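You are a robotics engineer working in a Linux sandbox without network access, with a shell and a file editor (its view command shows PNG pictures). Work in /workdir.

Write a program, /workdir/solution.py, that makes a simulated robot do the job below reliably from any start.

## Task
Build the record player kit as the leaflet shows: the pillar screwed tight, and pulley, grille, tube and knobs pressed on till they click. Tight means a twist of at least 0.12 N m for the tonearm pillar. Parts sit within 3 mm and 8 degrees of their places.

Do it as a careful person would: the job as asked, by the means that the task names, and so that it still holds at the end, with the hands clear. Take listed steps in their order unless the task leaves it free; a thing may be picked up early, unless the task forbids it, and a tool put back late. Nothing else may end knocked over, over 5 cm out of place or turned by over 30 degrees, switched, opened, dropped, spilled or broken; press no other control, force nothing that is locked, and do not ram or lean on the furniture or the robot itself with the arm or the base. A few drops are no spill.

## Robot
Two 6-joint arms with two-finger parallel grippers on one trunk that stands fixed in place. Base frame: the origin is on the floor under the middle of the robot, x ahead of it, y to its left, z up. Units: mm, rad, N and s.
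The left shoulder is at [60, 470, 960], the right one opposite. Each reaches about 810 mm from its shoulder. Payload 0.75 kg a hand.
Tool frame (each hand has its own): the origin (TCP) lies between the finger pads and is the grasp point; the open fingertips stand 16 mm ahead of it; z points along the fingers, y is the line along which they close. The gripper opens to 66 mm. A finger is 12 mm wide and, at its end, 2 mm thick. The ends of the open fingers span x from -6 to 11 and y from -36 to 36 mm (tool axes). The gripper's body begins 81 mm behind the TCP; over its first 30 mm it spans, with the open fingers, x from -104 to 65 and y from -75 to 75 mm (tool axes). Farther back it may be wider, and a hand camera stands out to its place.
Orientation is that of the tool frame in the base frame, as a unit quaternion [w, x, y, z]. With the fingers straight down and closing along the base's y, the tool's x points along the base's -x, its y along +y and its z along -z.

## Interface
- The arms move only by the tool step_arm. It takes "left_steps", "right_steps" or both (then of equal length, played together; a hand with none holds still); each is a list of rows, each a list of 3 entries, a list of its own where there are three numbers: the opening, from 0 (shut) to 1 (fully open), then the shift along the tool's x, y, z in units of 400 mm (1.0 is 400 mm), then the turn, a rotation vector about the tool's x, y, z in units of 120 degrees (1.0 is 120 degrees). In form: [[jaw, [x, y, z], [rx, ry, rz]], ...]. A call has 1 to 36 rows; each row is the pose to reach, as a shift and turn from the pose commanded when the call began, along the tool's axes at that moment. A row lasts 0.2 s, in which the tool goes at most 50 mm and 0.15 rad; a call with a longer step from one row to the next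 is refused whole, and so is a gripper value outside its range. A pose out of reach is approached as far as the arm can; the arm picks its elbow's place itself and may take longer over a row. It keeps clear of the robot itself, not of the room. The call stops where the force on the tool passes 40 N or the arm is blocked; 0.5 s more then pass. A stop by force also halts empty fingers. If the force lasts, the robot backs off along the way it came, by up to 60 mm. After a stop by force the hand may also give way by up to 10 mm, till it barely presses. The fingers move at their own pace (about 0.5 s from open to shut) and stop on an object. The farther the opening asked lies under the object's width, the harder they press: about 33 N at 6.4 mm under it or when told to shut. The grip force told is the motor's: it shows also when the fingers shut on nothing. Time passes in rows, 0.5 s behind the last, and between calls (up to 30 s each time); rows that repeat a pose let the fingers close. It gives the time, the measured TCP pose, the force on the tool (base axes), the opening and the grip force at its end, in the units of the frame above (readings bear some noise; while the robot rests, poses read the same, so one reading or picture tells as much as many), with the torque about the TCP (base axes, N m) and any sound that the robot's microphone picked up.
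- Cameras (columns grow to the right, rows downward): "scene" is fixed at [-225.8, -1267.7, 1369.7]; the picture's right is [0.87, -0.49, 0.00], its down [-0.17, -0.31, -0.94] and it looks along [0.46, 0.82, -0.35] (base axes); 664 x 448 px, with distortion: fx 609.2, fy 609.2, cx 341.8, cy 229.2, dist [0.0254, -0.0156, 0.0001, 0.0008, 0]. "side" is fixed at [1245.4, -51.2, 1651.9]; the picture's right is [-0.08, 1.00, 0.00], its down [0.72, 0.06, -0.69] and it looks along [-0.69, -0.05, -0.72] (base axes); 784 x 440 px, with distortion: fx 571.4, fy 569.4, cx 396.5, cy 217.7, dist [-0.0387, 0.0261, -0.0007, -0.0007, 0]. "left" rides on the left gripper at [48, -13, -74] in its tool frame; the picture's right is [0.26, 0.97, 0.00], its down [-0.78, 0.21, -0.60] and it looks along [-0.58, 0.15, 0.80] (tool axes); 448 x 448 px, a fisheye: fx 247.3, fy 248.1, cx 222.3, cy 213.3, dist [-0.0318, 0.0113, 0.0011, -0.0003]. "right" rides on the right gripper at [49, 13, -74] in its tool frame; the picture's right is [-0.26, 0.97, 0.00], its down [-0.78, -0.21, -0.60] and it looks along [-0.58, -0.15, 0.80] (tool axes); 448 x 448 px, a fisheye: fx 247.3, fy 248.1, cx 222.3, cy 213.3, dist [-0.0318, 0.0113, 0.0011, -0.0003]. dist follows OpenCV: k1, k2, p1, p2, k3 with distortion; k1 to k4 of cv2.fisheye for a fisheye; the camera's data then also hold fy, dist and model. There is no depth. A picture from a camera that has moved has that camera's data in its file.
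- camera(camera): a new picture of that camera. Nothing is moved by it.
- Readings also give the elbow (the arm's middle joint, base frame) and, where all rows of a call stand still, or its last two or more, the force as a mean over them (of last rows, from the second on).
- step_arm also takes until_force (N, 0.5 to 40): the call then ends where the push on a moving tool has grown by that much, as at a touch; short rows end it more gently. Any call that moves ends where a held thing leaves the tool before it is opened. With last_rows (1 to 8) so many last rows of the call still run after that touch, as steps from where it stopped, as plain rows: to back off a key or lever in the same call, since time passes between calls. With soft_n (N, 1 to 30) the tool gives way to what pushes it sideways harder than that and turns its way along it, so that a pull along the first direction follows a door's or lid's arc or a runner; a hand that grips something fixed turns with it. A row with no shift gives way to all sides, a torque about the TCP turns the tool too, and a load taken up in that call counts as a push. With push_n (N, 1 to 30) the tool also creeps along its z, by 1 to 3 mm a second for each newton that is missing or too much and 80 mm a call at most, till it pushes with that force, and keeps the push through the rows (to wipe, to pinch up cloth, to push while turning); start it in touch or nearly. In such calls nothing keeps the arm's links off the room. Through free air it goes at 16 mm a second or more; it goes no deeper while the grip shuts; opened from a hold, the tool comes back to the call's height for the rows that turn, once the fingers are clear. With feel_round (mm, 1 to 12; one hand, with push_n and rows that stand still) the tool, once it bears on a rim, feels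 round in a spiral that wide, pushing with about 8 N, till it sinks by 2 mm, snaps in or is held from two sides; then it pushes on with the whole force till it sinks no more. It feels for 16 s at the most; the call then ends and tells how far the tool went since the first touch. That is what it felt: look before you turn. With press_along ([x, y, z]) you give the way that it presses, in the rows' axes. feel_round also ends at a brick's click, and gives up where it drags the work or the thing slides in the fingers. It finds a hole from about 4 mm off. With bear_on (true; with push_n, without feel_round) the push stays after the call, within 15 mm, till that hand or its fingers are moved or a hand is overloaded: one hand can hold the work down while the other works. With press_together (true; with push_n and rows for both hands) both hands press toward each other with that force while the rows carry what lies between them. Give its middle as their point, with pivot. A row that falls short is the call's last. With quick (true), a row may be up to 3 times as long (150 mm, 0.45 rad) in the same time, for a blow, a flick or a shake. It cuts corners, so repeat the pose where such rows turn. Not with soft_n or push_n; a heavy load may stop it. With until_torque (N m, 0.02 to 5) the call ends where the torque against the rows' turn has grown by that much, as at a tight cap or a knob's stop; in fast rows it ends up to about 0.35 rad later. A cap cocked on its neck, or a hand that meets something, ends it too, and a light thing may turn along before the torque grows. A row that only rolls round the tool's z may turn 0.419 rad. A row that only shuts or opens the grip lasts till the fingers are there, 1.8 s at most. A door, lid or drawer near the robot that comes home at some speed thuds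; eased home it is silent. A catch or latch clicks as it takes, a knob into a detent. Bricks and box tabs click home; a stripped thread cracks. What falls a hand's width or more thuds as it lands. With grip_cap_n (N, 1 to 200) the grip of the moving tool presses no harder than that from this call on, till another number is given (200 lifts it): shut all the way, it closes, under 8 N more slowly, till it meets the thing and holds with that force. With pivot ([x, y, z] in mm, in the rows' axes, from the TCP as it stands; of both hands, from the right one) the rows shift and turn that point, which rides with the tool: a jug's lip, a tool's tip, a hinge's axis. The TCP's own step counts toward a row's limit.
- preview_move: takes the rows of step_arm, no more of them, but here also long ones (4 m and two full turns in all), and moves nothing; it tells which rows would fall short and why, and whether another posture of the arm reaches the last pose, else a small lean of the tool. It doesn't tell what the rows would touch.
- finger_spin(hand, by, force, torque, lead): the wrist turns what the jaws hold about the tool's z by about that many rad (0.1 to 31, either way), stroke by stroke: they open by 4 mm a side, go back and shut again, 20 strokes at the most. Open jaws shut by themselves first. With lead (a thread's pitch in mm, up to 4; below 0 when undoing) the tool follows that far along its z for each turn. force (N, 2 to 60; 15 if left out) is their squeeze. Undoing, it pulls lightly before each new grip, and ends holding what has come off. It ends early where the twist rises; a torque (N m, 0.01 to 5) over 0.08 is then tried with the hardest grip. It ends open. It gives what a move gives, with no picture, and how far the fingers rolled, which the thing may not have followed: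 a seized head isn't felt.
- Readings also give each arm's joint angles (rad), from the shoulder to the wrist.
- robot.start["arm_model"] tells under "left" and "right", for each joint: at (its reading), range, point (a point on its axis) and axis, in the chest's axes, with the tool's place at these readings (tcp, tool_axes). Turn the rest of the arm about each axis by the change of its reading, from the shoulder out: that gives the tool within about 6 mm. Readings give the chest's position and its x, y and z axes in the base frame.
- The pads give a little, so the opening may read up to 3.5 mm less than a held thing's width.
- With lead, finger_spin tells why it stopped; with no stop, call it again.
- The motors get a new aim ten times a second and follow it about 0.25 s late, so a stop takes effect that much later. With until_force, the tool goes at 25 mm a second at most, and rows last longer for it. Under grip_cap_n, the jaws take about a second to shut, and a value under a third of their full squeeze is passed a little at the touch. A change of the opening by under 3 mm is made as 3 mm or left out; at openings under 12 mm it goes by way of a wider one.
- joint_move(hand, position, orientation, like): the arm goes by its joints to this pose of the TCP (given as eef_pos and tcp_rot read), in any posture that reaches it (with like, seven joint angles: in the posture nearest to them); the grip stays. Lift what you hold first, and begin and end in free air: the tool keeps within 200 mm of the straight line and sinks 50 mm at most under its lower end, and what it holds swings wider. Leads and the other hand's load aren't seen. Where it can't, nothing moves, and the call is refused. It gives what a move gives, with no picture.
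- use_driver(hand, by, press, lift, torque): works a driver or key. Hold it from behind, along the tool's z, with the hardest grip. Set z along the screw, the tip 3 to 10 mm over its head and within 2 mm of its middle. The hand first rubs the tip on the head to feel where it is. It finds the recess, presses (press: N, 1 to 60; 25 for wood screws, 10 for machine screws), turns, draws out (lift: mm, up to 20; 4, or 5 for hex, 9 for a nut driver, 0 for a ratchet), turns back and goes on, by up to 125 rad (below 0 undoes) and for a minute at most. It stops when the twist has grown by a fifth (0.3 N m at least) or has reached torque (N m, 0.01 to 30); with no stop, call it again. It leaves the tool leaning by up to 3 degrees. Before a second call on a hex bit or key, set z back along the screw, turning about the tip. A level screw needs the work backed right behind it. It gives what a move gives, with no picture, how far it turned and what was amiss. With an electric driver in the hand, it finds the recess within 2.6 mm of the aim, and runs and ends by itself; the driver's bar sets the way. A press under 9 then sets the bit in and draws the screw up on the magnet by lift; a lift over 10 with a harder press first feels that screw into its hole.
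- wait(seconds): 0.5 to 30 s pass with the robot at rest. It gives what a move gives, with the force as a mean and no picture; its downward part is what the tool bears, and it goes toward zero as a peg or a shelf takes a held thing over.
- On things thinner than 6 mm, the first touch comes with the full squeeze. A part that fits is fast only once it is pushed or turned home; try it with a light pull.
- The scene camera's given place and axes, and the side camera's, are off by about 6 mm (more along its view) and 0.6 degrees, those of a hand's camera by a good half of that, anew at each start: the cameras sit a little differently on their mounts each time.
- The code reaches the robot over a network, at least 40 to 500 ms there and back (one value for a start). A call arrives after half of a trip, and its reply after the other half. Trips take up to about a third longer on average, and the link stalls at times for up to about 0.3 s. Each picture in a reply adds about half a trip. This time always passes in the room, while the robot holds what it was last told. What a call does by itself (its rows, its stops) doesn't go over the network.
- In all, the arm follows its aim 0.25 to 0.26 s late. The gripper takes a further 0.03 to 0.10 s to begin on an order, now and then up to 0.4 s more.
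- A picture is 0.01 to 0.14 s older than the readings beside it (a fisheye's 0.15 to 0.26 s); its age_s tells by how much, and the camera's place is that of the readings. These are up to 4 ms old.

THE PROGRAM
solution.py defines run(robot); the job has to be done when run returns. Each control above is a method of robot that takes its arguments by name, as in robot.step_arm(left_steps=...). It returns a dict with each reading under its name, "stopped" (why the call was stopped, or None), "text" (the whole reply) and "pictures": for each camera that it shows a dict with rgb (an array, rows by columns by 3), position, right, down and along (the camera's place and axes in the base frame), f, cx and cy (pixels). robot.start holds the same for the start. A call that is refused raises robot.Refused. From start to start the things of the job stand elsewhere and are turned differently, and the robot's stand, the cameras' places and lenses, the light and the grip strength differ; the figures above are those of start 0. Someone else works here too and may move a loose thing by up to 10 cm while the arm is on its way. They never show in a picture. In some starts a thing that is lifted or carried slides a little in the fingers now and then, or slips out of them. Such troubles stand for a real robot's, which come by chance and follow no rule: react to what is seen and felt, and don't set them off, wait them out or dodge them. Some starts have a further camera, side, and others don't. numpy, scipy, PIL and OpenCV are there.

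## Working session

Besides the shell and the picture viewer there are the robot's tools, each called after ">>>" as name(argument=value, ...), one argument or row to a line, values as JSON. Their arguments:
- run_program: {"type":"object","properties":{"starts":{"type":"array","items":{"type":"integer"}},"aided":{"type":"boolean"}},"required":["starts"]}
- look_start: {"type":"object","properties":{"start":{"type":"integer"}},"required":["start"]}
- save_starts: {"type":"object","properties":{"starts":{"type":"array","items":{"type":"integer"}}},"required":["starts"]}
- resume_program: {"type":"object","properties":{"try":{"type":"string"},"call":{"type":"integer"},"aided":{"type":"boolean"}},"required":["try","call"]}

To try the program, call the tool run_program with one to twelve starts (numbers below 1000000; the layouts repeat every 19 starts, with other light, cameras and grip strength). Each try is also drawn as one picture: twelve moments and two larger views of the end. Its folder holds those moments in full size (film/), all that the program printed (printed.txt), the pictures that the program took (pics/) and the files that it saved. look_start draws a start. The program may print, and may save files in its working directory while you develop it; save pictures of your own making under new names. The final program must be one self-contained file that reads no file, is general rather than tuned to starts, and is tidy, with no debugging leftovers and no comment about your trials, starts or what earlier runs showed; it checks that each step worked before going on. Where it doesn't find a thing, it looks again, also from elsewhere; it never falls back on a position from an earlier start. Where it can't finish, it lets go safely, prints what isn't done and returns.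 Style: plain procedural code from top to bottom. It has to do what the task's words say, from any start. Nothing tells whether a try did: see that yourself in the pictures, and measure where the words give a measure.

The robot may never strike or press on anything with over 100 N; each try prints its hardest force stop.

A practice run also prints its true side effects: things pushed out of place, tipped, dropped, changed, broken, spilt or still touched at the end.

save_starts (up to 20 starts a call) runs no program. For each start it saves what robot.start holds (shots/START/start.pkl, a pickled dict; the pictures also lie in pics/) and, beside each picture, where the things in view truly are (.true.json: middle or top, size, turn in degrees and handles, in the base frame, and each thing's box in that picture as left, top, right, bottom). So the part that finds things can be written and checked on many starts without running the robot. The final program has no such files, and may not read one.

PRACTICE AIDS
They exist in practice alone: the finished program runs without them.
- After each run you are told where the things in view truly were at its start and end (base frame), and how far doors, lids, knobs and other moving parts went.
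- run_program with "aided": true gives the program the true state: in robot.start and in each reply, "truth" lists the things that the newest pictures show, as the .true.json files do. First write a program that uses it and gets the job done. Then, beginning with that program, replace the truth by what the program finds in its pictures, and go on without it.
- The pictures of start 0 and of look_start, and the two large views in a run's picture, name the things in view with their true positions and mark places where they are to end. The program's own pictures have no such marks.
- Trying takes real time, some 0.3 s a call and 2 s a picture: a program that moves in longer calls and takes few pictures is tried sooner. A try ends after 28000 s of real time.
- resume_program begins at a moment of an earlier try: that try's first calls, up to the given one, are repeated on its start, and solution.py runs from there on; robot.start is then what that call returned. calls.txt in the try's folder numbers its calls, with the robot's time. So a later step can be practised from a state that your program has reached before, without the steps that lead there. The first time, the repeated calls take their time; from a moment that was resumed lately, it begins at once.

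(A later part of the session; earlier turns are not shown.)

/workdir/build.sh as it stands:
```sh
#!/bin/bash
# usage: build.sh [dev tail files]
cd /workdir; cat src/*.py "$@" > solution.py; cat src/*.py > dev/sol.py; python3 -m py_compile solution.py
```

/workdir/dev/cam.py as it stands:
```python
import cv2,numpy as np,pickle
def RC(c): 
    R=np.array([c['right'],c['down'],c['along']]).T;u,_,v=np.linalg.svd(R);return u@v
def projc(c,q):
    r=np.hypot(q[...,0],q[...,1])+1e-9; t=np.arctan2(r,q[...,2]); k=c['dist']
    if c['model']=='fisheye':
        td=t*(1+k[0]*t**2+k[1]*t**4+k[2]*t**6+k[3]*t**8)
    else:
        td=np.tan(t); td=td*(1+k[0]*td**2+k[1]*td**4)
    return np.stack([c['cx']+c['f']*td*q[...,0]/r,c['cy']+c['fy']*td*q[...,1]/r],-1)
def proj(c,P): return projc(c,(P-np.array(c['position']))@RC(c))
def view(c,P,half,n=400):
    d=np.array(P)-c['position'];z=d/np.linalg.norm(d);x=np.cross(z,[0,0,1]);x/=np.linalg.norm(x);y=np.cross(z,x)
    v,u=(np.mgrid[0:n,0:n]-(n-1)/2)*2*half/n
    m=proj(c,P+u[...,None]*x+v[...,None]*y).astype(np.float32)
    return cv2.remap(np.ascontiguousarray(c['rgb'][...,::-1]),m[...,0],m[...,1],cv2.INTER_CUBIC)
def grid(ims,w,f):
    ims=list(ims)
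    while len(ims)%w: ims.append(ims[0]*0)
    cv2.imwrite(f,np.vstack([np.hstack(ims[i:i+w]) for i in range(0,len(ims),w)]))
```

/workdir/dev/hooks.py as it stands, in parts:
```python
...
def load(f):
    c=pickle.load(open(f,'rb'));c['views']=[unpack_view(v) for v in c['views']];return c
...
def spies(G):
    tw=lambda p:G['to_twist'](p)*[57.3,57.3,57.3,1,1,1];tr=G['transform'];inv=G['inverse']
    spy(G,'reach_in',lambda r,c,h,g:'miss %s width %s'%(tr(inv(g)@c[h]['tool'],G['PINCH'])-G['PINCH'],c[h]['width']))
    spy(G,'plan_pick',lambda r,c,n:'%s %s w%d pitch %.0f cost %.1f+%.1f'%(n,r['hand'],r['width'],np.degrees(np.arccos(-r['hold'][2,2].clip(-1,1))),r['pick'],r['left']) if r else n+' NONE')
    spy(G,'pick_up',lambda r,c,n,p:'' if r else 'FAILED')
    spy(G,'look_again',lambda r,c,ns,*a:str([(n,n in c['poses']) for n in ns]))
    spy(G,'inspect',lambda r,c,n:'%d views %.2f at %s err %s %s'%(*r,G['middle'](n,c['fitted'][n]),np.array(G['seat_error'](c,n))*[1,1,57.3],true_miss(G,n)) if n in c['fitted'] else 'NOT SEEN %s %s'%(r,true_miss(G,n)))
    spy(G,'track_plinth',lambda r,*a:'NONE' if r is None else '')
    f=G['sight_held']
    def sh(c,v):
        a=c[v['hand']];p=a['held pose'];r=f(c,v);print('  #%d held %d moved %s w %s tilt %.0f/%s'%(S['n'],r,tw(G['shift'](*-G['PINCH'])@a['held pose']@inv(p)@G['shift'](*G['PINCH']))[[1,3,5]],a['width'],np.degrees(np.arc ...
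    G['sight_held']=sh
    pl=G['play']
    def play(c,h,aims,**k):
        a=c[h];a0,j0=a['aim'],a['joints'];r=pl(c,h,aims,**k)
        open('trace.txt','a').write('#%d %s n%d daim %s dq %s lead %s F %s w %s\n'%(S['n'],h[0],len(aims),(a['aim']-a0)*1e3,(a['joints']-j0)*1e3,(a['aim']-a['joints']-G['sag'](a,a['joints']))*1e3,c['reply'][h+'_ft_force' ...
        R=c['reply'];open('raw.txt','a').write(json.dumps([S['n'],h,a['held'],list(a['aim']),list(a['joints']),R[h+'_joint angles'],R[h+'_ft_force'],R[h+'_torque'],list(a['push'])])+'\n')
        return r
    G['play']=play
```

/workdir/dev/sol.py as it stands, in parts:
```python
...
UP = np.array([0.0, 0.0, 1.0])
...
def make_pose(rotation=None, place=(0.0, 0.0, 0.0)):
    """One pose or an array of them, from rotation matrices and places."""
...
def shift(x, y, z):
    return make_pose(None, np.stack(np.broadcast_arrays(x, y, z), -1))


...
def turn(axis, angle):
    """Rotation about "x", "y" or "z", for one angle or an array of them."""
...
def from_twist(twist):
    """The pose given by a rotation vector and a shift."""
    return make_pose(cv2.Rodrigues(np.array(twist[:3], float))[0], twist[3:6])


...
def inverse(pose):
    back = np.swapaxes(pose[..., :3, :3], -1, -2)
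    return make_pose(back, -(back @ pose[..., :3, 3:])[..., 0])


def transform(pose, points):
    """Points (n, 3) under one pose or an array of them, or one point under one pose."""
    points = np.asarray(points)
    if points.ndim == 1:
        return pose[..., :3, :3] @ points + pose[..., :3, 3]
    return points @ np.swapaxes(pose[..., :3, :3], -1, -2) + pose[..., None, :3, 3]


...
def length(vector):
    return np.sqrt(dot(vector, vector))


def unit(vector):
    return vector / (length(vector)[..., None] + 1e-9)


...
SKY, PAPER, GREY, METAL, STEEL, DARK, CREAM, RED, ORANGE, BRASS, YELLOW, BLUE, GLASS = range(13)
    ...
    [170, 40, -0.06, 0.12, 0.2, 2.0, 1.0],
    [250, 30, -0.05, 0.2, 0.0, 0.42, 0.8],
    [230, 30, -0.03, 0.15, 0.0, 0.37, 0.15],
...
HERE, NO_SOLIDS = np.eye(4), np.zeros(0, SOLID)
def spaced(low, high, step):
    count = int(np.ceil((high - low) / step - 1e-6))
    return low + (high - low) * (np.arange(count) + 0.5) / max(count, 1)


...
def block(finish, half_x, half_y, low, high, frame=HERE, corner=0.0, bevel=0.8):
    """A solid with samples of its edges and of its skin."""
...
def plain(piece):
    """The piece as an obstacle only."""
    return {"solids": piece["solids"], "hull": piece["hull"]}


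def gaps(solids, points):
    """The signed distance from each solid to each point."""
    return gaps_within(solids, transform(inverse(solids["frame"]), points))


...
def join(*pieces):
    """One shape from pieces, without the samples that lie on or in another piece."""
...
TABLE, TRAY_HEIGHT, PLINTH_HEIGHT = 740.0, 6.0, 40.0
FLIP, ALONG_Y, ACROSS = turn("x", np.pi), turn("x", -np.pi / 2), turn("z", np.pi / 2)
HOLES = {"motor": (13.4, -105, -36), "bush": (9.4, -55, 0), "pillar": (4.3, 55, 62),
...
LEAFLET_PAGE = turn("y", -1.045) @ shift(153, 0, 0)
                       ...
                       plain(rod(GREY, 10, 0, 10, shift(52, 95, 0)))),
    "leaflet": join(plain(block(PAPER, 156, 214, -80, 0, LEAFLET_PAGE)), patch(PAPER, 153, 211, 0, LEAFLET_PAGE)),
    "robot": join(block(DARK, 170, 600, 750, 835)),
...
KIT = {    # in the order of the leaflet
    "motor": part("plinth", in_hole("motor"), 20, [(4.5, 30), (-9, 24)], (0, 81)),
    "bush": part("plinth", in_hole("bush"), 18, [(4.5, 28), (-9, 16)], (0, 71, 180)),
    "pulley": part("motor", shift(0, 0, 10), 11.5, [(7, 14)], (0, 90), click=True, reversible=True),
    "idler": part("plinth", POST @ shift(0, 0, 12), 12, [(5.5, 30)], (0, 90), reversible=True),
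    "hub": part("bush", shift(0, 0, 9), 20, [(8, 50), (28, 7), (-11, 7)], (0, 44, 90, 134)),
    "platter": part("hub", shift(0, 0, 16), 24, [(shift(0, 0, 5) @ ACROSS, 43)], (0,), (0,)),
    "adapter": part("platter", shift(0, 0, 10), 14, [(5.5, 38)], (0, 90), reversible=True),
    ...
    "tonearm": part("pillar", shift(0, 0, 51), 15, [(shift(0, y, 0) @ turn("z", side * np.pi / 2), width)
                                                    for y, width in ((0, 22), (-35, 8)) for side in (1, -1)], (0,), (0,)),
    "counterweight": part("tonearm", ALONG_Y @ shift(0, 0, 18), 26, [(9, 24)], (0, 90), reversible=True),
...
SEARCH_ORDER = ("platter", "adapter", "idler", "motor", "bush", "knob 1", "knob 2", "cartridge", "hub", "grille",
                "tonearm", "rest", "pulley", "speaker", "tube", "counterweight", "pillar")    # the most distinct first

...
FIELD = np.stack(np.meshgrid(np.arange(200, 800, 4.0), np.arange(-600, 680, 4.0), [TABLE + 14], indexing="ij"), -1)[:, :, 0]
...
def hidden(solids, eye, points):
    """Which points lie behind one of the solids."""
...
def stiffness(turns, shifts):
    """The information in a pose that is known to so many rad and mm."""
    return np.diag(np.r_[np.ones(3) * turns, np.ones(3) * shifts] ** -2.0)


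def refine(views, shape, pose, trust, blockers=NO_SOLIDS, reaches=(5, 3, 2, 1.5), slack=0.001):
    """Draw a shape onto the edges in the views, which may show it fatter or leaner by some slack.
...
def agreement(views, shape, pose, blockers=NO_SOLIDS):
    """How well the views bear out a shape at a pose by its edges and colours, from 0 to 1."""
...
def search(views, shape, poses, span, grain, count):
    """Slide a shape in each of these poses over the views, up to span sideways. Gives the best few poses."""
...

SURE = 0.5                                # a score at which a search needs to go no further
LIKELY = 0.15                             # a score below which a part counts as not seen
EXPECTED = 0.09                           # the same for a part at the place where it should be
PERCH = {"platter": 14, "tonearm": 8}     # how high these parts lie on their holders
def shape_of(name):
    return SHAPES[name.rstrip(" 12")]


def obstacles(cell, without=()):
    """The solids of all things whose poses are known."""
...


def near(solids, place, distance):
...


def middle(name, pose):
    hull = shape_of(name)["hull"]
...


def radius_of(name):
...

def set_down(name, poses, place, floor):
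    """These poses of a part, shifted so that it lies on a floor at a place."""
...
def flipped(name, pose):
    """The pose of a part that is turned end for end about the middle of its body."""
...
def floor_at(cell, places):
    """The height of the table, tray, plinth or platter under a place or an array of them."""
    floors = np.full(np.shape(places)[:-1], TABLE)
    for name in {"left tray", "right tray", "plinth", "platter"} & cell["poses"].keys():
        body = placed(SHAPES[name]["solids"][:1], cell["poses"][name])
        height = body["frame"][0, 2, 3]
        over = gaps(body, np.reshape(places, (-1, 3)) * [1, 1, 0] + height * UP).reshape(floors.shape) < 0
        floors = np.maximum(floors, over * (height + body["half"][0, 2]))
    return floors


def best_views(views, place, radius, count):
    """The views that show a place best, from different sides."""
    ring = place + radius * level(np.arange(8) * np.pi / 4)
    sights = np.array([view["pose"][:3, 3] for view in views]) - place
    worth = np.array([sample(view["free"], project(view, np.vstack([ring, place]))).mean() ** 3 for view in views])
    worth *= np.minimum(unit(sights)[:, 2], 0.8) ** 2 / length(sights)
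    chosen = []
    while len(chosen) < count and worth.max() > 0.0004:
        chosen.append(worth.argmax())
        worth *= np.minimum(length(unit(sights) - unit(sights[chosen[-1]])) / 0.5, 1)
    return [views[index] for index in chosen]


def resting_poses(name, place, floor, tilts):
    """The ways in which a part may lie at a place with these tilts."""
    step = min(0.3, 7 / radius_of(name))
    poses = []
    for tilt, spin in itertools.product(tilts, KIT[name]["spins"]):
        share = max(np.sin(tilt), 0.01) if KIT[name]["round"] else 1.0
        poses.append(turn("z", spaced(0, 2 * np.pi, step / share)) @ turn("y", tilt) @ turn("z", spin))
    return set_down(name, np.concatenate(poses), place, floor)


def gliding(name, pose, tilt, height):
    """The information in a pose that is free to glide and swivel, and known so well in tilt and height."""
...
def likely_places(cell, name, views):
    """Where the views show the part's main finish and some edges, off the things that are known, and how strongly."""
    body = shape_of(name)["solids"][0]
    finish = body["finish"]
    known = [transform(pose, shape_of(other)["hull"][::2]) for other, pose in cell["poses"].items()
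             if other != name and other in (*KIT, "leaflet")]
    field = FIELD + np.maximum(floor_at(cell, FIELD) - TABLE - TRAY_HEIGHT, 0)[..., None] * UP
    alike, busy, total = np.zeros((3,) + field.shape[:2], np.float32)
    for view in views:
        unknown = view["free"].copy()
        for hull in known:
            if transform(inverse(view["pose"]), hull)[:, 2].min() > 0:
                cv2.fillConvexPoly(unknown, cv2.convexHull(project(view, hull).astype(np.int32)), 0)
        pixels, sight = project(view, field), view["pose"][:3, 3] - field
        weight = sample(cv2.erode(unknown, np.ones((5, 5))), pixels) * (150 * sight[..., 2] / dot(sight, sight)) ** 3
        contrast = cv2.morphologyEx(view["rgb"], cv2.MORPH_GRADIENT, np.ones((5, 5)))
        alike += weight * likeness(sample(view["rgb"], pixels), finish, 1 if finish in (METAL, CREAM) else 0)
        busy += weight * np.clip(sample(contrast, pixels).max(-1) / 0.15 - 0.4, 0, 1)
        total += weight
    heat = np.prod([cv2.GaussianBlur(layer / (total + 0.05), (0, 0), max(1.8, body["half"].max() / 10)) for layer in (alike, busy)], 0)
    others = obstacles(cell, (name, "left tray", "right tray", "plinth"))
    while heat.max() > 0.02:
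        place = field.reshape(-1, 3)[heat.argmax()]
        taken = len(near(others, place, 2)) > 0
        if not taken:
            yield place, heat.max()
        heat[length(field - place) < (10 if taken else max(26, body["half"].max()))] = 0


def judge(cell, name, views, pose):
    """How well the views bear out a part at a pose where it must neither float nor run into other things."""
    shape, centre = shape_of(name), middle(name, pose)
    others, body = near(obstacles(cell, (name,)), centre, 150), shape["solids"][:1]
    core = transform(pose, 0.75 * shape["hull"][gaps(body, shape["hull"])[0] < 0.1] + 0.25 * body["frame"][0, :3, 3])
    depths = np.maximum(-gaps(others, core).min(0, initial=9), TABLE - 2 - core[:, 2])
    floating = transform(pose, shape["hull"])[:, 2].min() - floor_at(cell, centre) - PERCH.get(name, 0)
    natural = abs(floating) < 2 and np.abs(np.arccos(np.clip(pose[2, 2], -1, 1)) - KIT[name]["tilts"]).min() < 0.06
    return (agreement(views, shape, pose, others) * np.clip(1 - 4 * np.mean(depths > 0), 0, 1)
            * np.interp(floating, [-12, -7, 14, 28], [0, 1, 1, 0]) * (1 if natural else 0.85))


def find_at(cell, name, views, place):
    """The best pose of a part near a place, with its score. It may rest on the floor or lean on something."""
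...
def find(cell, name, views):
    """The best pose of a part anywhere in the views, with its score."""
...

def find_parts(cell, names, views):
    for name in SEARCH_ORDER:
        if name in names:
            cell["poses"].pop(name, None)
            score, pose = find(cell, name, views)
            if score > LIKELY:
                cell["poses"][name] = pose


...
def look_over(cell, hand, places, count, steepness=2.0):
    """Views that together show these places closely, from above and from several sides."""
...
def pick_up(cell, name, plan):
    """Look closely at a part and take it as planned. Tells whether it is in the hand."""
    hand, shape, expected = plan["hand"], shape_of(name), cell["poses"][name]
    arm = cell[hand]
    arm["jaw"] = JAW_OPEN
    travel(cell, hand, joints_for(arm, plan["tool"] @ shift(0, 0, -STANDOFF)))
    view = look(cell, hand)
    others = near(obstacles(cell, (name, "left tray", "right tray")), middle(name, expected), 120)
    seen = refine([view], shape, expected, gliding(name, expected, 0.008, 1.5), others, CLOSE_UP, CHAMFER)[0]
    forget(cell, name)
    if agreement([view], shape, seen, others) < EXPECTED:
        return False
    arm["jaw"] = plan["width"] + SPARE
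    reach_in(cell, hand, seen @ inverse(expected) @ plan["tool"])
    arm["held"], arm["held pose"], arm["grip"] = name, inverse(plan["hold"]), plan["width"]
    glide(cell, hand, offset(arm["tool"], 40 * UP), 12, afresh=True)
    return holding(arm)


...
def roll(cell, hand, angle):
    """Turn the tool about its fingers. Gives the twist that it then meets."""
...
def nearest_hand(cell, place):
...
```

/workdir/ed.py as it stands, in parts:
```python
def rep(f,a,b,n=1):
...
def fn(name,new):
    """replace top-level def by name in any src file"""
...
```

```bash
cd /workdir && python - <<'E'
from ed import *
rep('20','[250, 30, -0.05, 0.2, 0.0, 0.42, 0.8]','[210, 60, -0.05, 0.17, 0.0, 0.46, 0.8]')
rep('25','"speaker", "tube", "counterweight", "pillar")','"speaker", "tube", "pillar", "counterweight")')
rep('25','plain(block(PAPER, 156, 214, -80, 0, LEAFLET_PAGE))','plain(block(PAPER, 160, 214, -80, 0, LEAFLET_PAGE))')
rep('25','''[(shift(0, 0, 5) @ ACROSS, 43)], (0,), (0,)),''','''[(shift(0, 0, 5) @ ACROSS, 43)], (0,), (0, 36, 72, 108, 144)),''')
rep('25','''for side in (1, -1)], (0,), (0,)),''','''for side in (1, -1)], (0,), (0,)),''')
rep('45','''SURE = 0.5                                # a score at which a search needs to go no further
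''','''SURE = 0.45                               # a score at which a search needs to go no further
CLEAR = 0.3                               # a score below which a find needs a closer look
''')
fn('resting_poses','''def resting_poses(name, place, floor, tilts):
    """The ways in which a part may lie at a place with these tilts."""
    step = min(0.3, 7 / radius_of(name))
    poses = []
    for tilt in tilts:
        yaws = spaced(0, 2 * np.pi, step / max(np.sin(tilt), 0.01) if KIT[name]["round"] else step)
        poses += [turn("z", yaws) @ turn("y", tilt) @ turn("z", spin) for spin in KIT[name]["spins"][:None if tilt else 1]]
    return set_down(name, np.concatenate(poses), place, floor)
''')
rep('45','''def best_views(views, place, radius, count):
    """The views that show a place best, from different sides."""
''','''def over_table(cell, places, margin):
    """Which places lie within the table's ends."""
    return np.abs(places[..., 1] - np.mean([cell["poses"][tray][1, 3] for tray in TRAYS])) < 600 - margin


def best_views(views, place, radius, count, blockers=NO_SOLIDS):
    """The views that show a place best, from different sides."""
''')
rep('45','''    worth *= np.minimum(unit(sights)[:, 2], 0.8) ** 2 / length(sights)
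''','''    worth *= np.minimum(unit(sights)[:, 2], 0.8) ** 2 / length(sights) / (1 + hidden(blockers, place + sights, place + 0 * sights))
''')
rep('45','''{"left tray", "right tray", "plinth", "platter"}''','''{*TRAYS, "plinth", "platter"}''')
rep('45','''    others = obstacles(cell, (name, "left tray", "right tray", "plinth"))
''','''    beside_furniture = gaps(obstacles(cell, KIT), FIELD.reshape(-1, 3)).min(0).reshape(heat.shape) < 7
    heat *= over_table(cell, FIELD, 15) / (1 + beside_furniture)
    others = obstacles(cell, (name, *TRAYS, "plinth"))
''')
rep('70','(name, "left tray", "right tray")','(name, *TRAYS)')
rep('25','''FLIP, ALONG_Y''','''TRAYS = ("left tray", "right tray")
FLIP, ALONG_Y''')
fn('judge','''def judge(cell, name, views, pose):
    """How well the views bear out a part at a pose. It must not float, run into other things, or borrow their outlines."""
    shape, centre = shape_of(name), middle(name, pose)
    others, body = near(obstacles(cell, (name,)), centre, 150), shape["solids"][:1]
    core = transform(pose, 0.75 * shape["hull"][gaps(body, shape["hull"])[0] < 0.1] + 0.25 * body["frame"][0, :3, 3])
    room = np.minimum(gaps(others, core).min(0, initial=9), core[:, 2] + 2 - TABLE)
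    lookalikes = others[(others["finish"] == PAPER) | (others["finish"] == GREY) & (others["half"][:, 0] < 50) & (pose[2, 2] < 0.97)]
    borrowed = np.mean([hidden(lookalikes, core + 50 * unit(core - view["pose"][:3, 3]), core) for view in views])
    floating = transform(pose, shape["hull"])[:, 2].min() - floor_at(cell, centre) - PERCH.get(name, 0)
    natural = abs(floating) < 2 and np.abs(np.arccos(np.clip(pose[2, 2], -1, 1)) - KIT[name]["tilts"]).min() < 0.06
    return (agreement(views, shape, pose, others) * np.clip(1 - 4 * np.mean(room < 0) - 0.8 * borrowed, 0, 1)
            * np.interp(floating + PERCH.get(name, 0) / 2, [-12, -7, 14, 28], [0, 1, 1, 0]) * (1 if natural else 0.85))
''')
fn('find_at','''def best_of(cell, name, views, poses):
    return max(((judge(cell, name, views, pose), pose) for pose in poses), key=lambda found: found[0])


def right_way_round(name, views, pose, blockers):
    """A part's pose or its reverse. The two ends of the hub and of the pillar differ only in the lengths of their pins."""
    shape, ways = shape_of(name), (pose, flipped(name, pose))
    if name in ("hub", "pillar"):
        heights = shape["edges"]["point"][:, 2]
        tips = dict(shape, edges=shape["edges"][(heights < heights.min() + 3) | (heights > heights.max() - 3.5)])
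        print("   ends", name, [(round(way[2, 2], 1), round(agreement(views, tips, way, blockers), 2)) for way in ways])
        return max(ways, key=lambda way: agreement(views, tips, way, blockers) * (1 + 0.12 * way[2, 2]))
    return ways[bool(KIT[name]["reversible"] and pose[2, 2] < 0)]


def find_at(cell, name, views, place):
    """The best pose of a part near a place, with its score. It may rest on the floor or lean on something."""
    shape, radius, kit = shape_of(name), radius_of(name), KIT[name]
    others, floor = near(obstacles(cell, (name,)), place, radius + 80), floor_at(cell, place)
    views = best_views(views, place, radius, 4, others)
    if not views:
        return 0.0, None
    span, grain = (20, 2) if radius < 30 else (30, 2) if radius < 50 else (110, 3)
    guesses = search(views[:3], shape, resting_poses(name, place, floor + PERCH.get(name, 0), kit["tilts"]), span, grain, 3)
    poses = [refine(views, shape, guess, gliding(name, guess, 0.005, 0.1), others, (6, 4, 2, 1.5))[0] for guess in guesses]
    score, pose = best_of(cell, name, views, poses)
    guesses = [pose]
    if score < SURE:
        leaning = np.radians([22, 50, 76, 104, 130][:3 if kit["reversible"] else 5] if kit["round"] else [-18, 18])
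        place, span = (place, span) if span < 50 else (middle(name, pose), 40)
        guesses += [search(views[:3], shape, resting_poses(name, place, floor + rise, tilts), span, grain, 1)[0]
                    for rise, tilts in ((1, leaning), (1 if name in PERCH else 11, kit["tilts"]))]
    poses = [pose] + [refine(views, shape, guess, stiffness(0.3, 8), others, (6, 4, 3, 2, 1.5))[0] for guess in guesses]
    return best_of(cell, name, views, poses + [flipped(name, pose) for pose in poses if kit["round"] and not kit["reversible"]])


def polish(cell, name, views, pose):
    """Jog a fit that may have caught on a shadow or a highlight. Gives the best score and pose."""
    shape, centre = shape_of(name), shift(*middle(name, HERE))
    others = near(obstacles(cell, (name,)), middle(name, pose), 150)
    sizes = np.abs(shape["hull"] - centre[:3, 3]).max(0)
    spread = np.r_[np.minimum(7 / np.maximum(np.roll(sizes, 1), np.roll(sizes, 2)), 0.3), 2.5, 2.5, 2.5]
    score = judge(cell, name, views, pose)
    for _ in range(16):
        guess = pose @ centre @ from_twist(cell["dice"].normal(0, spread)) @ inverse(centre)
        score, pose = best_of(cell, name, views, [pose, refine(views, shape, guess, stiffness(0.3, 8), others, (6, 4, 3, 2, 1.5))[0]])
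    return score, right_way_round(name, views, pose, others)
''')
fn('find_parts','')
fn('look_again','''def examine(cell, name, pose):
    """Look closely at what seems to be a part, and note its pose if it is one."""
    place = middle(name, pose)
    sides = transform(make_pose(pose[:3, :3]), RING) if name in ("hub", "pillar") else RING + 1.2 * UP
    views = best_views(cell["views"], place, radius_of(name), 2) + look_over(cell, nearest_hand(cell, place), place + 25 * RING, 3, sides)
    poses = [pose, find_at(cell, name, views, place)[1]]
    score, pose = polish(cell, name, views, best_of(cell, name, views, [pose for pose in poses if pose is not None])[1])
    if score > LIKELY:
        cell["poses"][name] = pose
    return score


def spot(cell, name):
    """Note where the latest views show a part, if they do."""
    score, pose = find(cell, name, cell["views"])
    if score > CLEAR and name not in ("hub", "pillar", "tonearm"):
        cell["poses"][name] = right_way_round(name, [], pose, NO_SOLIDS)
    elif score > EXPECTED:
        return score, examine(cell, name, pose)
    return score, 0
''')
E
cat > dev/t3.py <<'E'
from dv import *
import hooks
ORDER=SEARCH_ORDER
TN={'speaker':'small speaker','tonearm':'tonearm','motor':'small motor','tube':'amplifier tube'}
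def truth_of(T,n):
    r=[t for t in T if (t['name']==TN[n] if n in TN else n.split()[0] in t['name'])];return r[-1] if r and 'knob' not in n else None
if __name__=='__main__':
  ims=[];sol.print=lambda *a:0
  for s in map(int,sys.argv[1:]):
    cell=hooks.load(f'/workdir/dev/cell{s}.pkl');cell['fitted']={};V=cell['views'];o=[];t0=time.time()
    cell['poses']=P={k:v for k,v in pickle.load(open(f'found{s}.pkl','rb')).items() if k not in KIT}
    tp=truth_of(cell['truth'],'plinth');W=shift(*tp['centre'][:2],780)@turn('z',np.radians(tp['yaw']))@inverse(P['plinth'])
    for n in ORDER:
        c,p=find(cell,n,V);tr=truth_of(cell['truth'],n);txt='%02d'%(c*100)
        if p is None: o.append(n+' NONE');continue
        if c<CLEAR or n in('hub','pillar','tonearm'): c,p=polish(cell,n,best_views(V,middle(n,p),radius_of(n),5,obstacles(cell)),p);txt+='>%02d'%(c*100)
        else: p=right_way_round(n,[],p,NO_SOLIDS)
        P[n]=p;m=middle(n,p);e=length(transform(W,m)-tr['centre']) if tr else 0;tilt=np.degrees(np.arccos(np.clip(p[2,2],-1,1)))
        bad=tr and (e>14 or (n!='counterweight' and abs(tilt-tr['tilt'])>8 and not (KIT[n]['reversible'] and abs(180-tilt-tr['tilt'])<8)))
        if bad and n=='hub': P[n]=flipped(n,p)
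        o.append(txt+('!%s e%.0f t%.0f/%d'%(n,e,tilt,tr['tilt']) if bad else ''))
    print(s,'%.0fs'%(time.time()-t0),' '.join(o),flush=True);pickle.dump(P,open(f'/workdir/dev/found{s}.pkl','wb'))
E
./build.sh; cd dev; export OMP_NUM_THREADS=1; (python t3.py 2 6 8 9 > a.txt & python t3.py 13 15 17 10 > b.txt; wait); cat a.txt b.txt
```

```text
2 53s 53 46 66 35 54 50 52 46 43>41 47 39>38 55 25>33 47 34 16>17 41
6 60s 42 53 61 20>19 34 51 49 50 33>28 48 39>35 43 40 44 39 16>15 43
8 63s 47 60 72 35 61 56 62 44 43>41 60 27>24!tonearm e1 t9/17 51 52 55 32 21>23 42
9 63s 53 44 59 38 52 50 43 38 41>42 47 34>33 48 40 45 29>29 22>22 43
13 60s 51 44 63 37 53 53 49 40 52>52 40 37>35 50 32 45 37 20>20 29>30
15 54s 53 19>22 65 36 59 39 35 32 31>29 38 39>36 51 15>19 57 40 23>22 28>31
17 63s 49 47 69 28>30 50 50 47 53 36>35 42 33>31 48 32 61 41 21>20 37
10 56s 51 45 51 33 52 46 40 36 42>42 35 36>40 53 29>32 49 35 20>17 37
```

```bash
cd /workdir && ls && wc -l src/*.py && cat build.sh ed.py && cat src/10_arm.py
```

```text
__pycache__
build.sh
dev
ed.py
pics
rect.py
runs
shots
solution.py
src
start0
up.py
v
  295 src/10_arm.py
  135 src/20_shapes.py
  134 src/25_kit.py
  226 src/30_vision.py
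   89 src/40_calibration.py
  205 src/45_finding.py
  181 src/50_moving.py
  165 src/60_planning.py
  412 src/70_handling.py
   12 src/90_run.py
 1854 total
#!/bin/bash
# usage: build.sh [dev tail files]
cd /workdir; cat src/*.py "$@" > solution.py; cat src/*.py > dev/sol.py; python3 -m py_compile solution.py
def rep(f,a,b,n=1):
    f='/workdir/src/'+f if not f.startswith('/') else f
    import glob;f=glob.glob(f+'*')[0]
    s=open(f).read();assert s.count(a)>=1,('missing',a[:60]);assert n==0 or s.count(a)==n,('many',s.count(a),a[:60]);open(f,'w').write(s.replace(a,b))
def fn(name,new):
    """replace top-level def by name in any src file"""
    import glob,re
    for f in sorted(glob.glob('/workdir/src/*.py')):
        s=open(f).read();m=re.search(r'^def '+name+r'\(.*?(?=\n\n\n|\Z)',s,re.S|re.M)
        if m:
            t=s[:m.start()]+new.strip('\n')+s[m.end():] if new.strip() else s[:m.start()-3]+s[m.end():]
            open(f,'w').write(t.rstrip('\n')+'\n');return
    raise KeyError(name)
"""Builds the record player kit in the order of its leaflet.

The hand cameras are calibrated on the plinth, the parts are found by fitting their outlines, and the
plinth is slid into reach. Each part is then picked up, stood upright or handed over where that is
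needed, put in its place and checked. Units are mm, rad and N; poses are 4 x 4 matrices.
"""
import itertools

import cv2
import numpy as np
from scipy.linalg import block_diag
from scipy.spatial.transform import Rotation

HANDS = ("left", "right")
OTHER = {"left": "right", "right": "left"}
UP = np.array([0.0, 0.0, 1.0])


# ---------------------------------------------------------------- poses

def make_pose(rotation=None, place=(0.0, 0.0, 0.0)):
    """One pose or an array of them, from rotation matrices and places."""
    rotation = np.eye(3) if rotation is None else np.asarray(rotation)
    place = np.asarray(place, float)
    pose = np.zeros(np.broadcast_shapes(rotation.shape[:-2], place.shape[:-1]) + (4, 4))
    pose[..., :3, :3] = rotation
    pose[..., :3, 3] = place
    pose[..., 3, 3] = 1.0
    return pose


def shift(x, y, z):
    return make_pose(None, np.stack(np.broadcast_arrays(x, y, z), -1))


def offset(pose, vector):
    """The pose shifted along the base's axes."""
    return make_pose(None, vector) @ pose


def turn(axis, angle):
    """Rotation about "x", "y" or "z", for one angle or an array of them."""
    angle = np.asarray(angle, float)
    i, j = {"x": (1, 2), "y": (2, 0), "z": (0, 1)}[axis]
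    pose = np.tile(np.eye(4), angle.shape + (1, 1))
    pose[..., i, i] = pose[..., j, j] = np.cos(angle)
    pose[..., j, i] = np.sin(angle)
    pose[..., i, j] = -np.sin(angle)
    return pose


def from_twist(twist):
    """The pose given by a rotation vector and a shift."""
    return make_pose(cv2.Rodrigues(np.array(twist[:3], float))[0], twist[3:6])


def to_twist(pose):
    return np.concatenate([Rotation.from_matrix(pose[..., :3, :3]).as_rotvec(), pose[..., :3, 3]], -1)


def inverse(pose):
    back = np.swapaxes(pose[..., :3, :3], -1, -2)
    return make_pose(back, -(back @ pose[..., :3, 3:])[..., 0])


def transform(pose, points):
    """Points (n, 3) under one pose or an array of them, or one point under one pose."""
    points = np.asarray(points)
    if points.ndim == 1:
        return pose[..., :3, :3] @ points + pose[..., :3, 3]
    return points @ np.swapaxes(pose[..., :3, :3], -1, -2) + pose[..., None, :3, 3]


def dot(a, b):
    return np.einsum("...i,...i->...", a, b)


def length(vector):
    return np.sqrt(dot(vector, vector))


def unit(vector):
    return vector / (length(vector)[..., None] + 1e-9)


def heading(vector):
    return np.arctan2(vector[..., 1], vector[..., 0])


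def wrap(angle):
    return (angle + np.pi) % (2 * np.pi) - np.pi


def tool_pose(place, bearing=0.0, lean=0.0, spin=0.0, roll=0.0):
    """Fingers down, then leaning toward the bearing and spun about their own axis."""
    return (make_pose(None, place) @ turn("z", bearing) @ turn("y", np.pi - np.asarray(lean))
            @ turn("x", roll) @ turn("z", spin))


# ---------------------------------------------------------------- arm model

UPPER_ARM, ELBOW_CROOK, FOREARM, HAND = np.hypot(300, 60), np.arctan2(60, 300), 300.0, 199.6
JOINT_LOW = np.array([-2.0, -0.9, 0.33, -2.3, 0.3, -2.8])
JOINT_HIGH = np.array([2.0, 1.205, 2.7, 2.3, 2.1, 2.8])
JOINT_FRICTION = np.array([4.0, 13.0, 9.0, 2.5, 3.0, 5.0]) / 1000    # rad by which a joint trails its aim
JOINT_SAG = np.array([0.0, 2.8, 3.3, 13.0, 13.0, 60.0]) / 1000        # rad per N m of the arm's own weight
JOINT_STIFFNESS = np.array([43.0, 265.0, 227.0, 78.0, 37.0, 10.4])    # N m per rad
PINCH = np.array([2.5, 0.0, 10.0])                                    # the middle of the fingertips in the tool's frame
FINGERTIP = np.array([3.4, 0.0, 15.9])                                # and their very end


def arm_frames(joints):
    """The frames of the six joints and of the tool, seen from the shoulder."""
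    q = np.moveaxis(np.asarray(joints), -1, 0)
    links = (turn("z", q[0]), turn("y", q[1]), shift(60, 0, 300) @ turn("y", q[2]),
             shift(0, 0, FOREARM) @ turn("z", q[3]), turn("y", q[4]), turn("z", q[5]), shift(0, 0, HAND))
    return list(itertools.accumulate(links, np.matmul))


def solve_joints(pose):
    """The joints that give a tool pose seen from the shoulder; a straight arm where it is too far."""
    wrist = pose[..., :3, 3] - HAND * pose[..., :3, 2]
    bend = np.arccos(np.clip((dot(wrist, wrist) - UPPER_ARM ** 2 - FOREARM ** 2) / (2 * UPPER_ARM * FOREARM), -1, 1))
    rise = (np.arctan2(length(wrist[..., :2]), wrist[..., 2])
            - np.arctan2(FOREARM * np.sin(bend), UPPER_ARM + FOREARM * np.cos(bend)))
    rest = turn("y", -rise - bend) @ turn("z", -heading(wrist)) @ pose
    return np.stack([heading(wrist), rise - ELBOW_CROOK, bend + ELBOW_CROOK, heading(rest[..., :3, 2]),
                     np.arccos(np.clip(rest[..., 2, 2], -1, 1)), np.arctan2(rest[..., 2, 1], -rest[..., 2, 0])], -1)


def tool_at(arm, joints):
    """Where the tool truly is at these joint readings."""
    return arm["base"] @ arm_frames(joints + arm["offsets"])[-1]


def joints_for(arm, pose):
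    """The joint readings at which the tool truly has this pose."""
    return solve_joints(inverse(arm["base"]) @ pose) - arm["offsets"]


def within_limits(joints):
    """Whether the joints are in range, with the hand's housing clear of the forearm."""
    folded = (joints[..., 4] > 1.7) & (np.abs(joints[..., 5]) > 2.2)
    return np.all((joints > JOINT_LOW) & (joints < JOINT_HIGH), -1) & ~folded


def jacobian(joints, point=(0.0, 0.0, 0.0), frame=6):
    """How each joint moves a point that is fixed in one of the arm's frames (3 x 6, mm per rad)."""
    frames = np.array(arm_frames(joints))
    axes = frames[np.arange(6), :3, [2, 1, 1, 2, 1, 2]]
    moves = np.cross(axes, transform(frames[frame], point) - frames[:6, :3, 3])
    return moves.T * (np.arange(6) <= frame)


def sag(arm, joints):
    """How far the joints must be aimed past their readings to bear the arm's weight and to give its push."""
    weights = ((7.8, (36, 0, 180), 1), (7.4, (0, 0, 150), 2), (8.8, (-5, 0, 80), 5))
    own = sum(weight * jacobian(joints, point, frame)[2] for weight, point, frame in weights)
    return (own * JOINT_SAG + arm["push"] @ jacobian(joints + arm["offsets"], PINCH) / JOINT_STIFFNESS) / 1000


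# ---------------------------------------------------------------- motion

JAW_OPEN = 66.0


def read_pose(reply, hand):
    w, x, y, z = reply[hand + "_tcp_rot"]
    return make_pose(Rotation.from_quat([x, y, z, w]).as_matrix(), reply[hand + "_eef_pos"])


def camera_pose(picture):
    axes = np.array([picture["right"], picture["down"], picture["along"]]).T
    return make_pose(Rotation.from_matrix(axes).as_matrix(), picture["position"])


def new_arm(robot, hand):
    """What is known of an arm before it is calibrated."""
    start = robot.start
    shoulder = make_pose(None, np.round(np.add(start["chest position"], start["arm_model"][hand]["point"][1])))
    picture = start["pictures"].get(hand) or robot.camera(camera=hand)["pictures"][hand]
    mount = inverse(read_pose(start, hand)) @ camera_pose(picture)
    return {"hand": hand, "shoulder": shoulder, "given_mount": mount, "base": shoulder, "mount": mount,
            "offsets": np.zeros(6), "errors": np.zeros(17), "jaw": JAW_OPEN, "push": np.zeros(3),
            "way": np.zeros(6), "gain": 0.003, "held": None, "parked": True}


def note_readings(cell, reply):
    cell["reply"] = reply
    cell["clicks"] += any(sound in str(reply.get("heard")) for sound in ("snap", "click"))
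    for hand in HANDS:
        arm = cell[hand]
        arm["read"] = read_pose(reply, hand)
        arm["joints"] = solve_joints(inverse(arm["shoulder"]) @ arm["read"])
        arm["tool"] = tool_at(arm, arm["joints"])
        arm["width"] = reply[hand + "_gripper_width"]
        arm["load"], arm["twist"] = reply[hand + "_ft_force"][2], reply[hand + "_torque"][2]


def jump(cell, hand, joints):
    """Go to these joints by an absolute move, after which the arm's aim is known exactly."""
    arm = cell[hand]
    aim = joints + sag(arm, joints)
    pose = arm["shoulder"] @ arm_frames(aim)[-1]
    x, y, z, w = Rotation.from_matrix(pose[:3, :3]).as_quat().tolist()
    mirror = np.array([-1, 1, 1, -1, 1, -1]) if hand == "left" else 1
    reply = cell["robot"].joint_move(hand=hand, position=pose[:3, 3].tolist(), orientation=[w, x, y, z],
                                     like=np.insert(aim * mirror, 2, 0.0).tolist())
    arm["aim"], arm["way"], arm["astray"] = aim, np.sign(joints - arm["joints"]), False
    note_readings(cell, reply)


def short_steps(start, aims):
    """The aims, with more between them where a step is longer than a row may be."""
    steps, ahead = [start], list(aims)[::-1]
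    while ahead:
        move = to_twist(inverse(arm_frames(steps[-1])[-1]) @ arm_frames(ahead[-1])[-1])
        if length(move[:3]) < (0.146 if np.abs(np.delete(move, 2)).max() > 1e-9 else 0.41) and length(move[3:]) < 49:
            steps.append(ahead.pop())
        else:
            ahead.append((steps[-1] + ahead[-1]) / 2)
    return np.array(steps[1:])


def play(cell, hand, aims, **options):
    """Aim an arm's joints row by row. Tells whether all rows ran in full; if not, the robot has moved the aim itself."""
    arm = cell[hand]
    steps = short_steps(arm["aim"], np.clip(aims, JOINT_LOW - 0.2, JOINT_HIGH + [0.2, 0.01, 0.2, 0.2, 0.08, 0.2]))
    for chunk in np.array_split(steps, -(-len(steps) // 36)):
        moves = to_twist(inverse(arm_frames(arm["aim"])[-1]) @ arm_frames(chunk)[-1])
        rows = [[float(np.clip(arm["jaw"] / JAW_OPEN, 0, 1)), (move[3:] / 400).tolist(), (move[:3] / np.radians(120)).tolist()]
                for move in moves.round(8)]
        arm["aim"] = chunk[-1]
        note_readings(cell, cell["robot"].step_arm(**{hand + "_steps": rows}, **options))
        if cell["reply"]["stopped"] or "out of reach" in cell["reply"]["text"]:
            arm["aim"], arm["astray"] = arm["joints"], True
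            return False
    return True


def aims_along(arm, path, afresh=False):
    """The aims that lead the joints along a path in spite of their sag and friction. Unless they start afresh,
    they keep whatever lead the aim has on the joints beyond these two."""
    aims, last = [], arm["joints"]
    lead = 0 if afresh else arm["aim"] - last - sag(arm, last) - JOINT_FRICTION * arm["way"]
    for joints in path:
        arm["way"] = np.clip(arm["way"] + (joints - last) / 0.0004, -1, 1)
        aims.append(joints + lead + sag(arm, joints) + JOINT_FRICTION * arm["way"])
        last = joints
    return aims


def paced(path, pace):
    """Rows along a finely given path of joints, up to pace mm long, that start and end gently."""
    poses = arm_frames(path)[-1]
    moves = to_twist(inverse(poses[:-1]) @ poses[1:])
    clock = np.r_[0, np.cumsum(np.maximum(length(moves[:, :3]) / 0.135, length(moves[:, 3:]) / pace) + 1e-9)]
    rows = np.arange(1, int(clock[-1]) + 4)
    speeds = np.minimum(np.minimum(rows / 2, (rows[::-1] / 3) ** 2), 1)
    return np.transpose([np.interp(np.cumsum(speeds) / speeds.sum() * clock[-1], clock, joint) for joint in path.T])


def straight_path(arm, goal, count=21):
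    """Joints along the straight way from where the tool is to a goal."""
    twist = to_twist(inverse(arm["tool"]) @ goal)
    return joints_for(arm, np.array([arm["tool"] @ from_twist(twist * share) for share in np.linspace(0, 1, count)]))


def glide(cell, hand, goal, pace=20, afresh=False):
    """Lead the tool straight to a pose. Tells whether nothing stopped it."""
    arm = cell[hand]
    return play(cell, hand, aims_along(arm, paced(straight_path(arm, goal), pace), afresh))


def steer(cell, hand, goal, point, axis, pace, force):
    """Edge a point of the tool along an axis to its goal, a step at a time, while the wrist keeps it in line.
    It gives up where the tool bears down with some force or falls behind. Gives how far the point still has to go."""
    arm, ease, across = cell[hand], np.array([0, 0, 0.02, 1, 1, 0]), np.eye(3) - np.outer(axis, axis)
    miss = transform(goal, point) - transform(arm["tool"], point)
    due, free_loads = miss @ axis, [max(arm["load"], 2)]
    while 0.6 < miss @ axis < due + 12 - 10 * axis[2] and arm["load"] < np.median(free_loads) + force:
        before, stride = miss @ axis, np.clip(miss @ axis, 1.5, pace)
        moves = across @ jacobian(arm["joints"] + arm["offsets"], point)
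        sideways = 0.45 * ease * (np.linalg.solve(moves * ease @ moves.T + 200 * np.eye(3), across @ miss) @ moves)
        onward = joints_for(arm, offset(arm["tool"], stride * axis)) - arm["joints"]
        due -= stride if play(cell, hand, [arm["aim"] + onward + np.clip(sideways, -0.01, 0.01)]) else np.inf
        miss = transform(goal, point) - transform(arm["tool"], point)
        if before - miss @ axis > 0.6 * stride:
            free_loads.append(arm["load"])
    return miss @ axis


def park_joints(arm):
    side = np.sign(arm["shoulder"][1, 3])
    return joints_for(arm, tool_pose([350, 520 * side, 1000], 0.17 * side))
```

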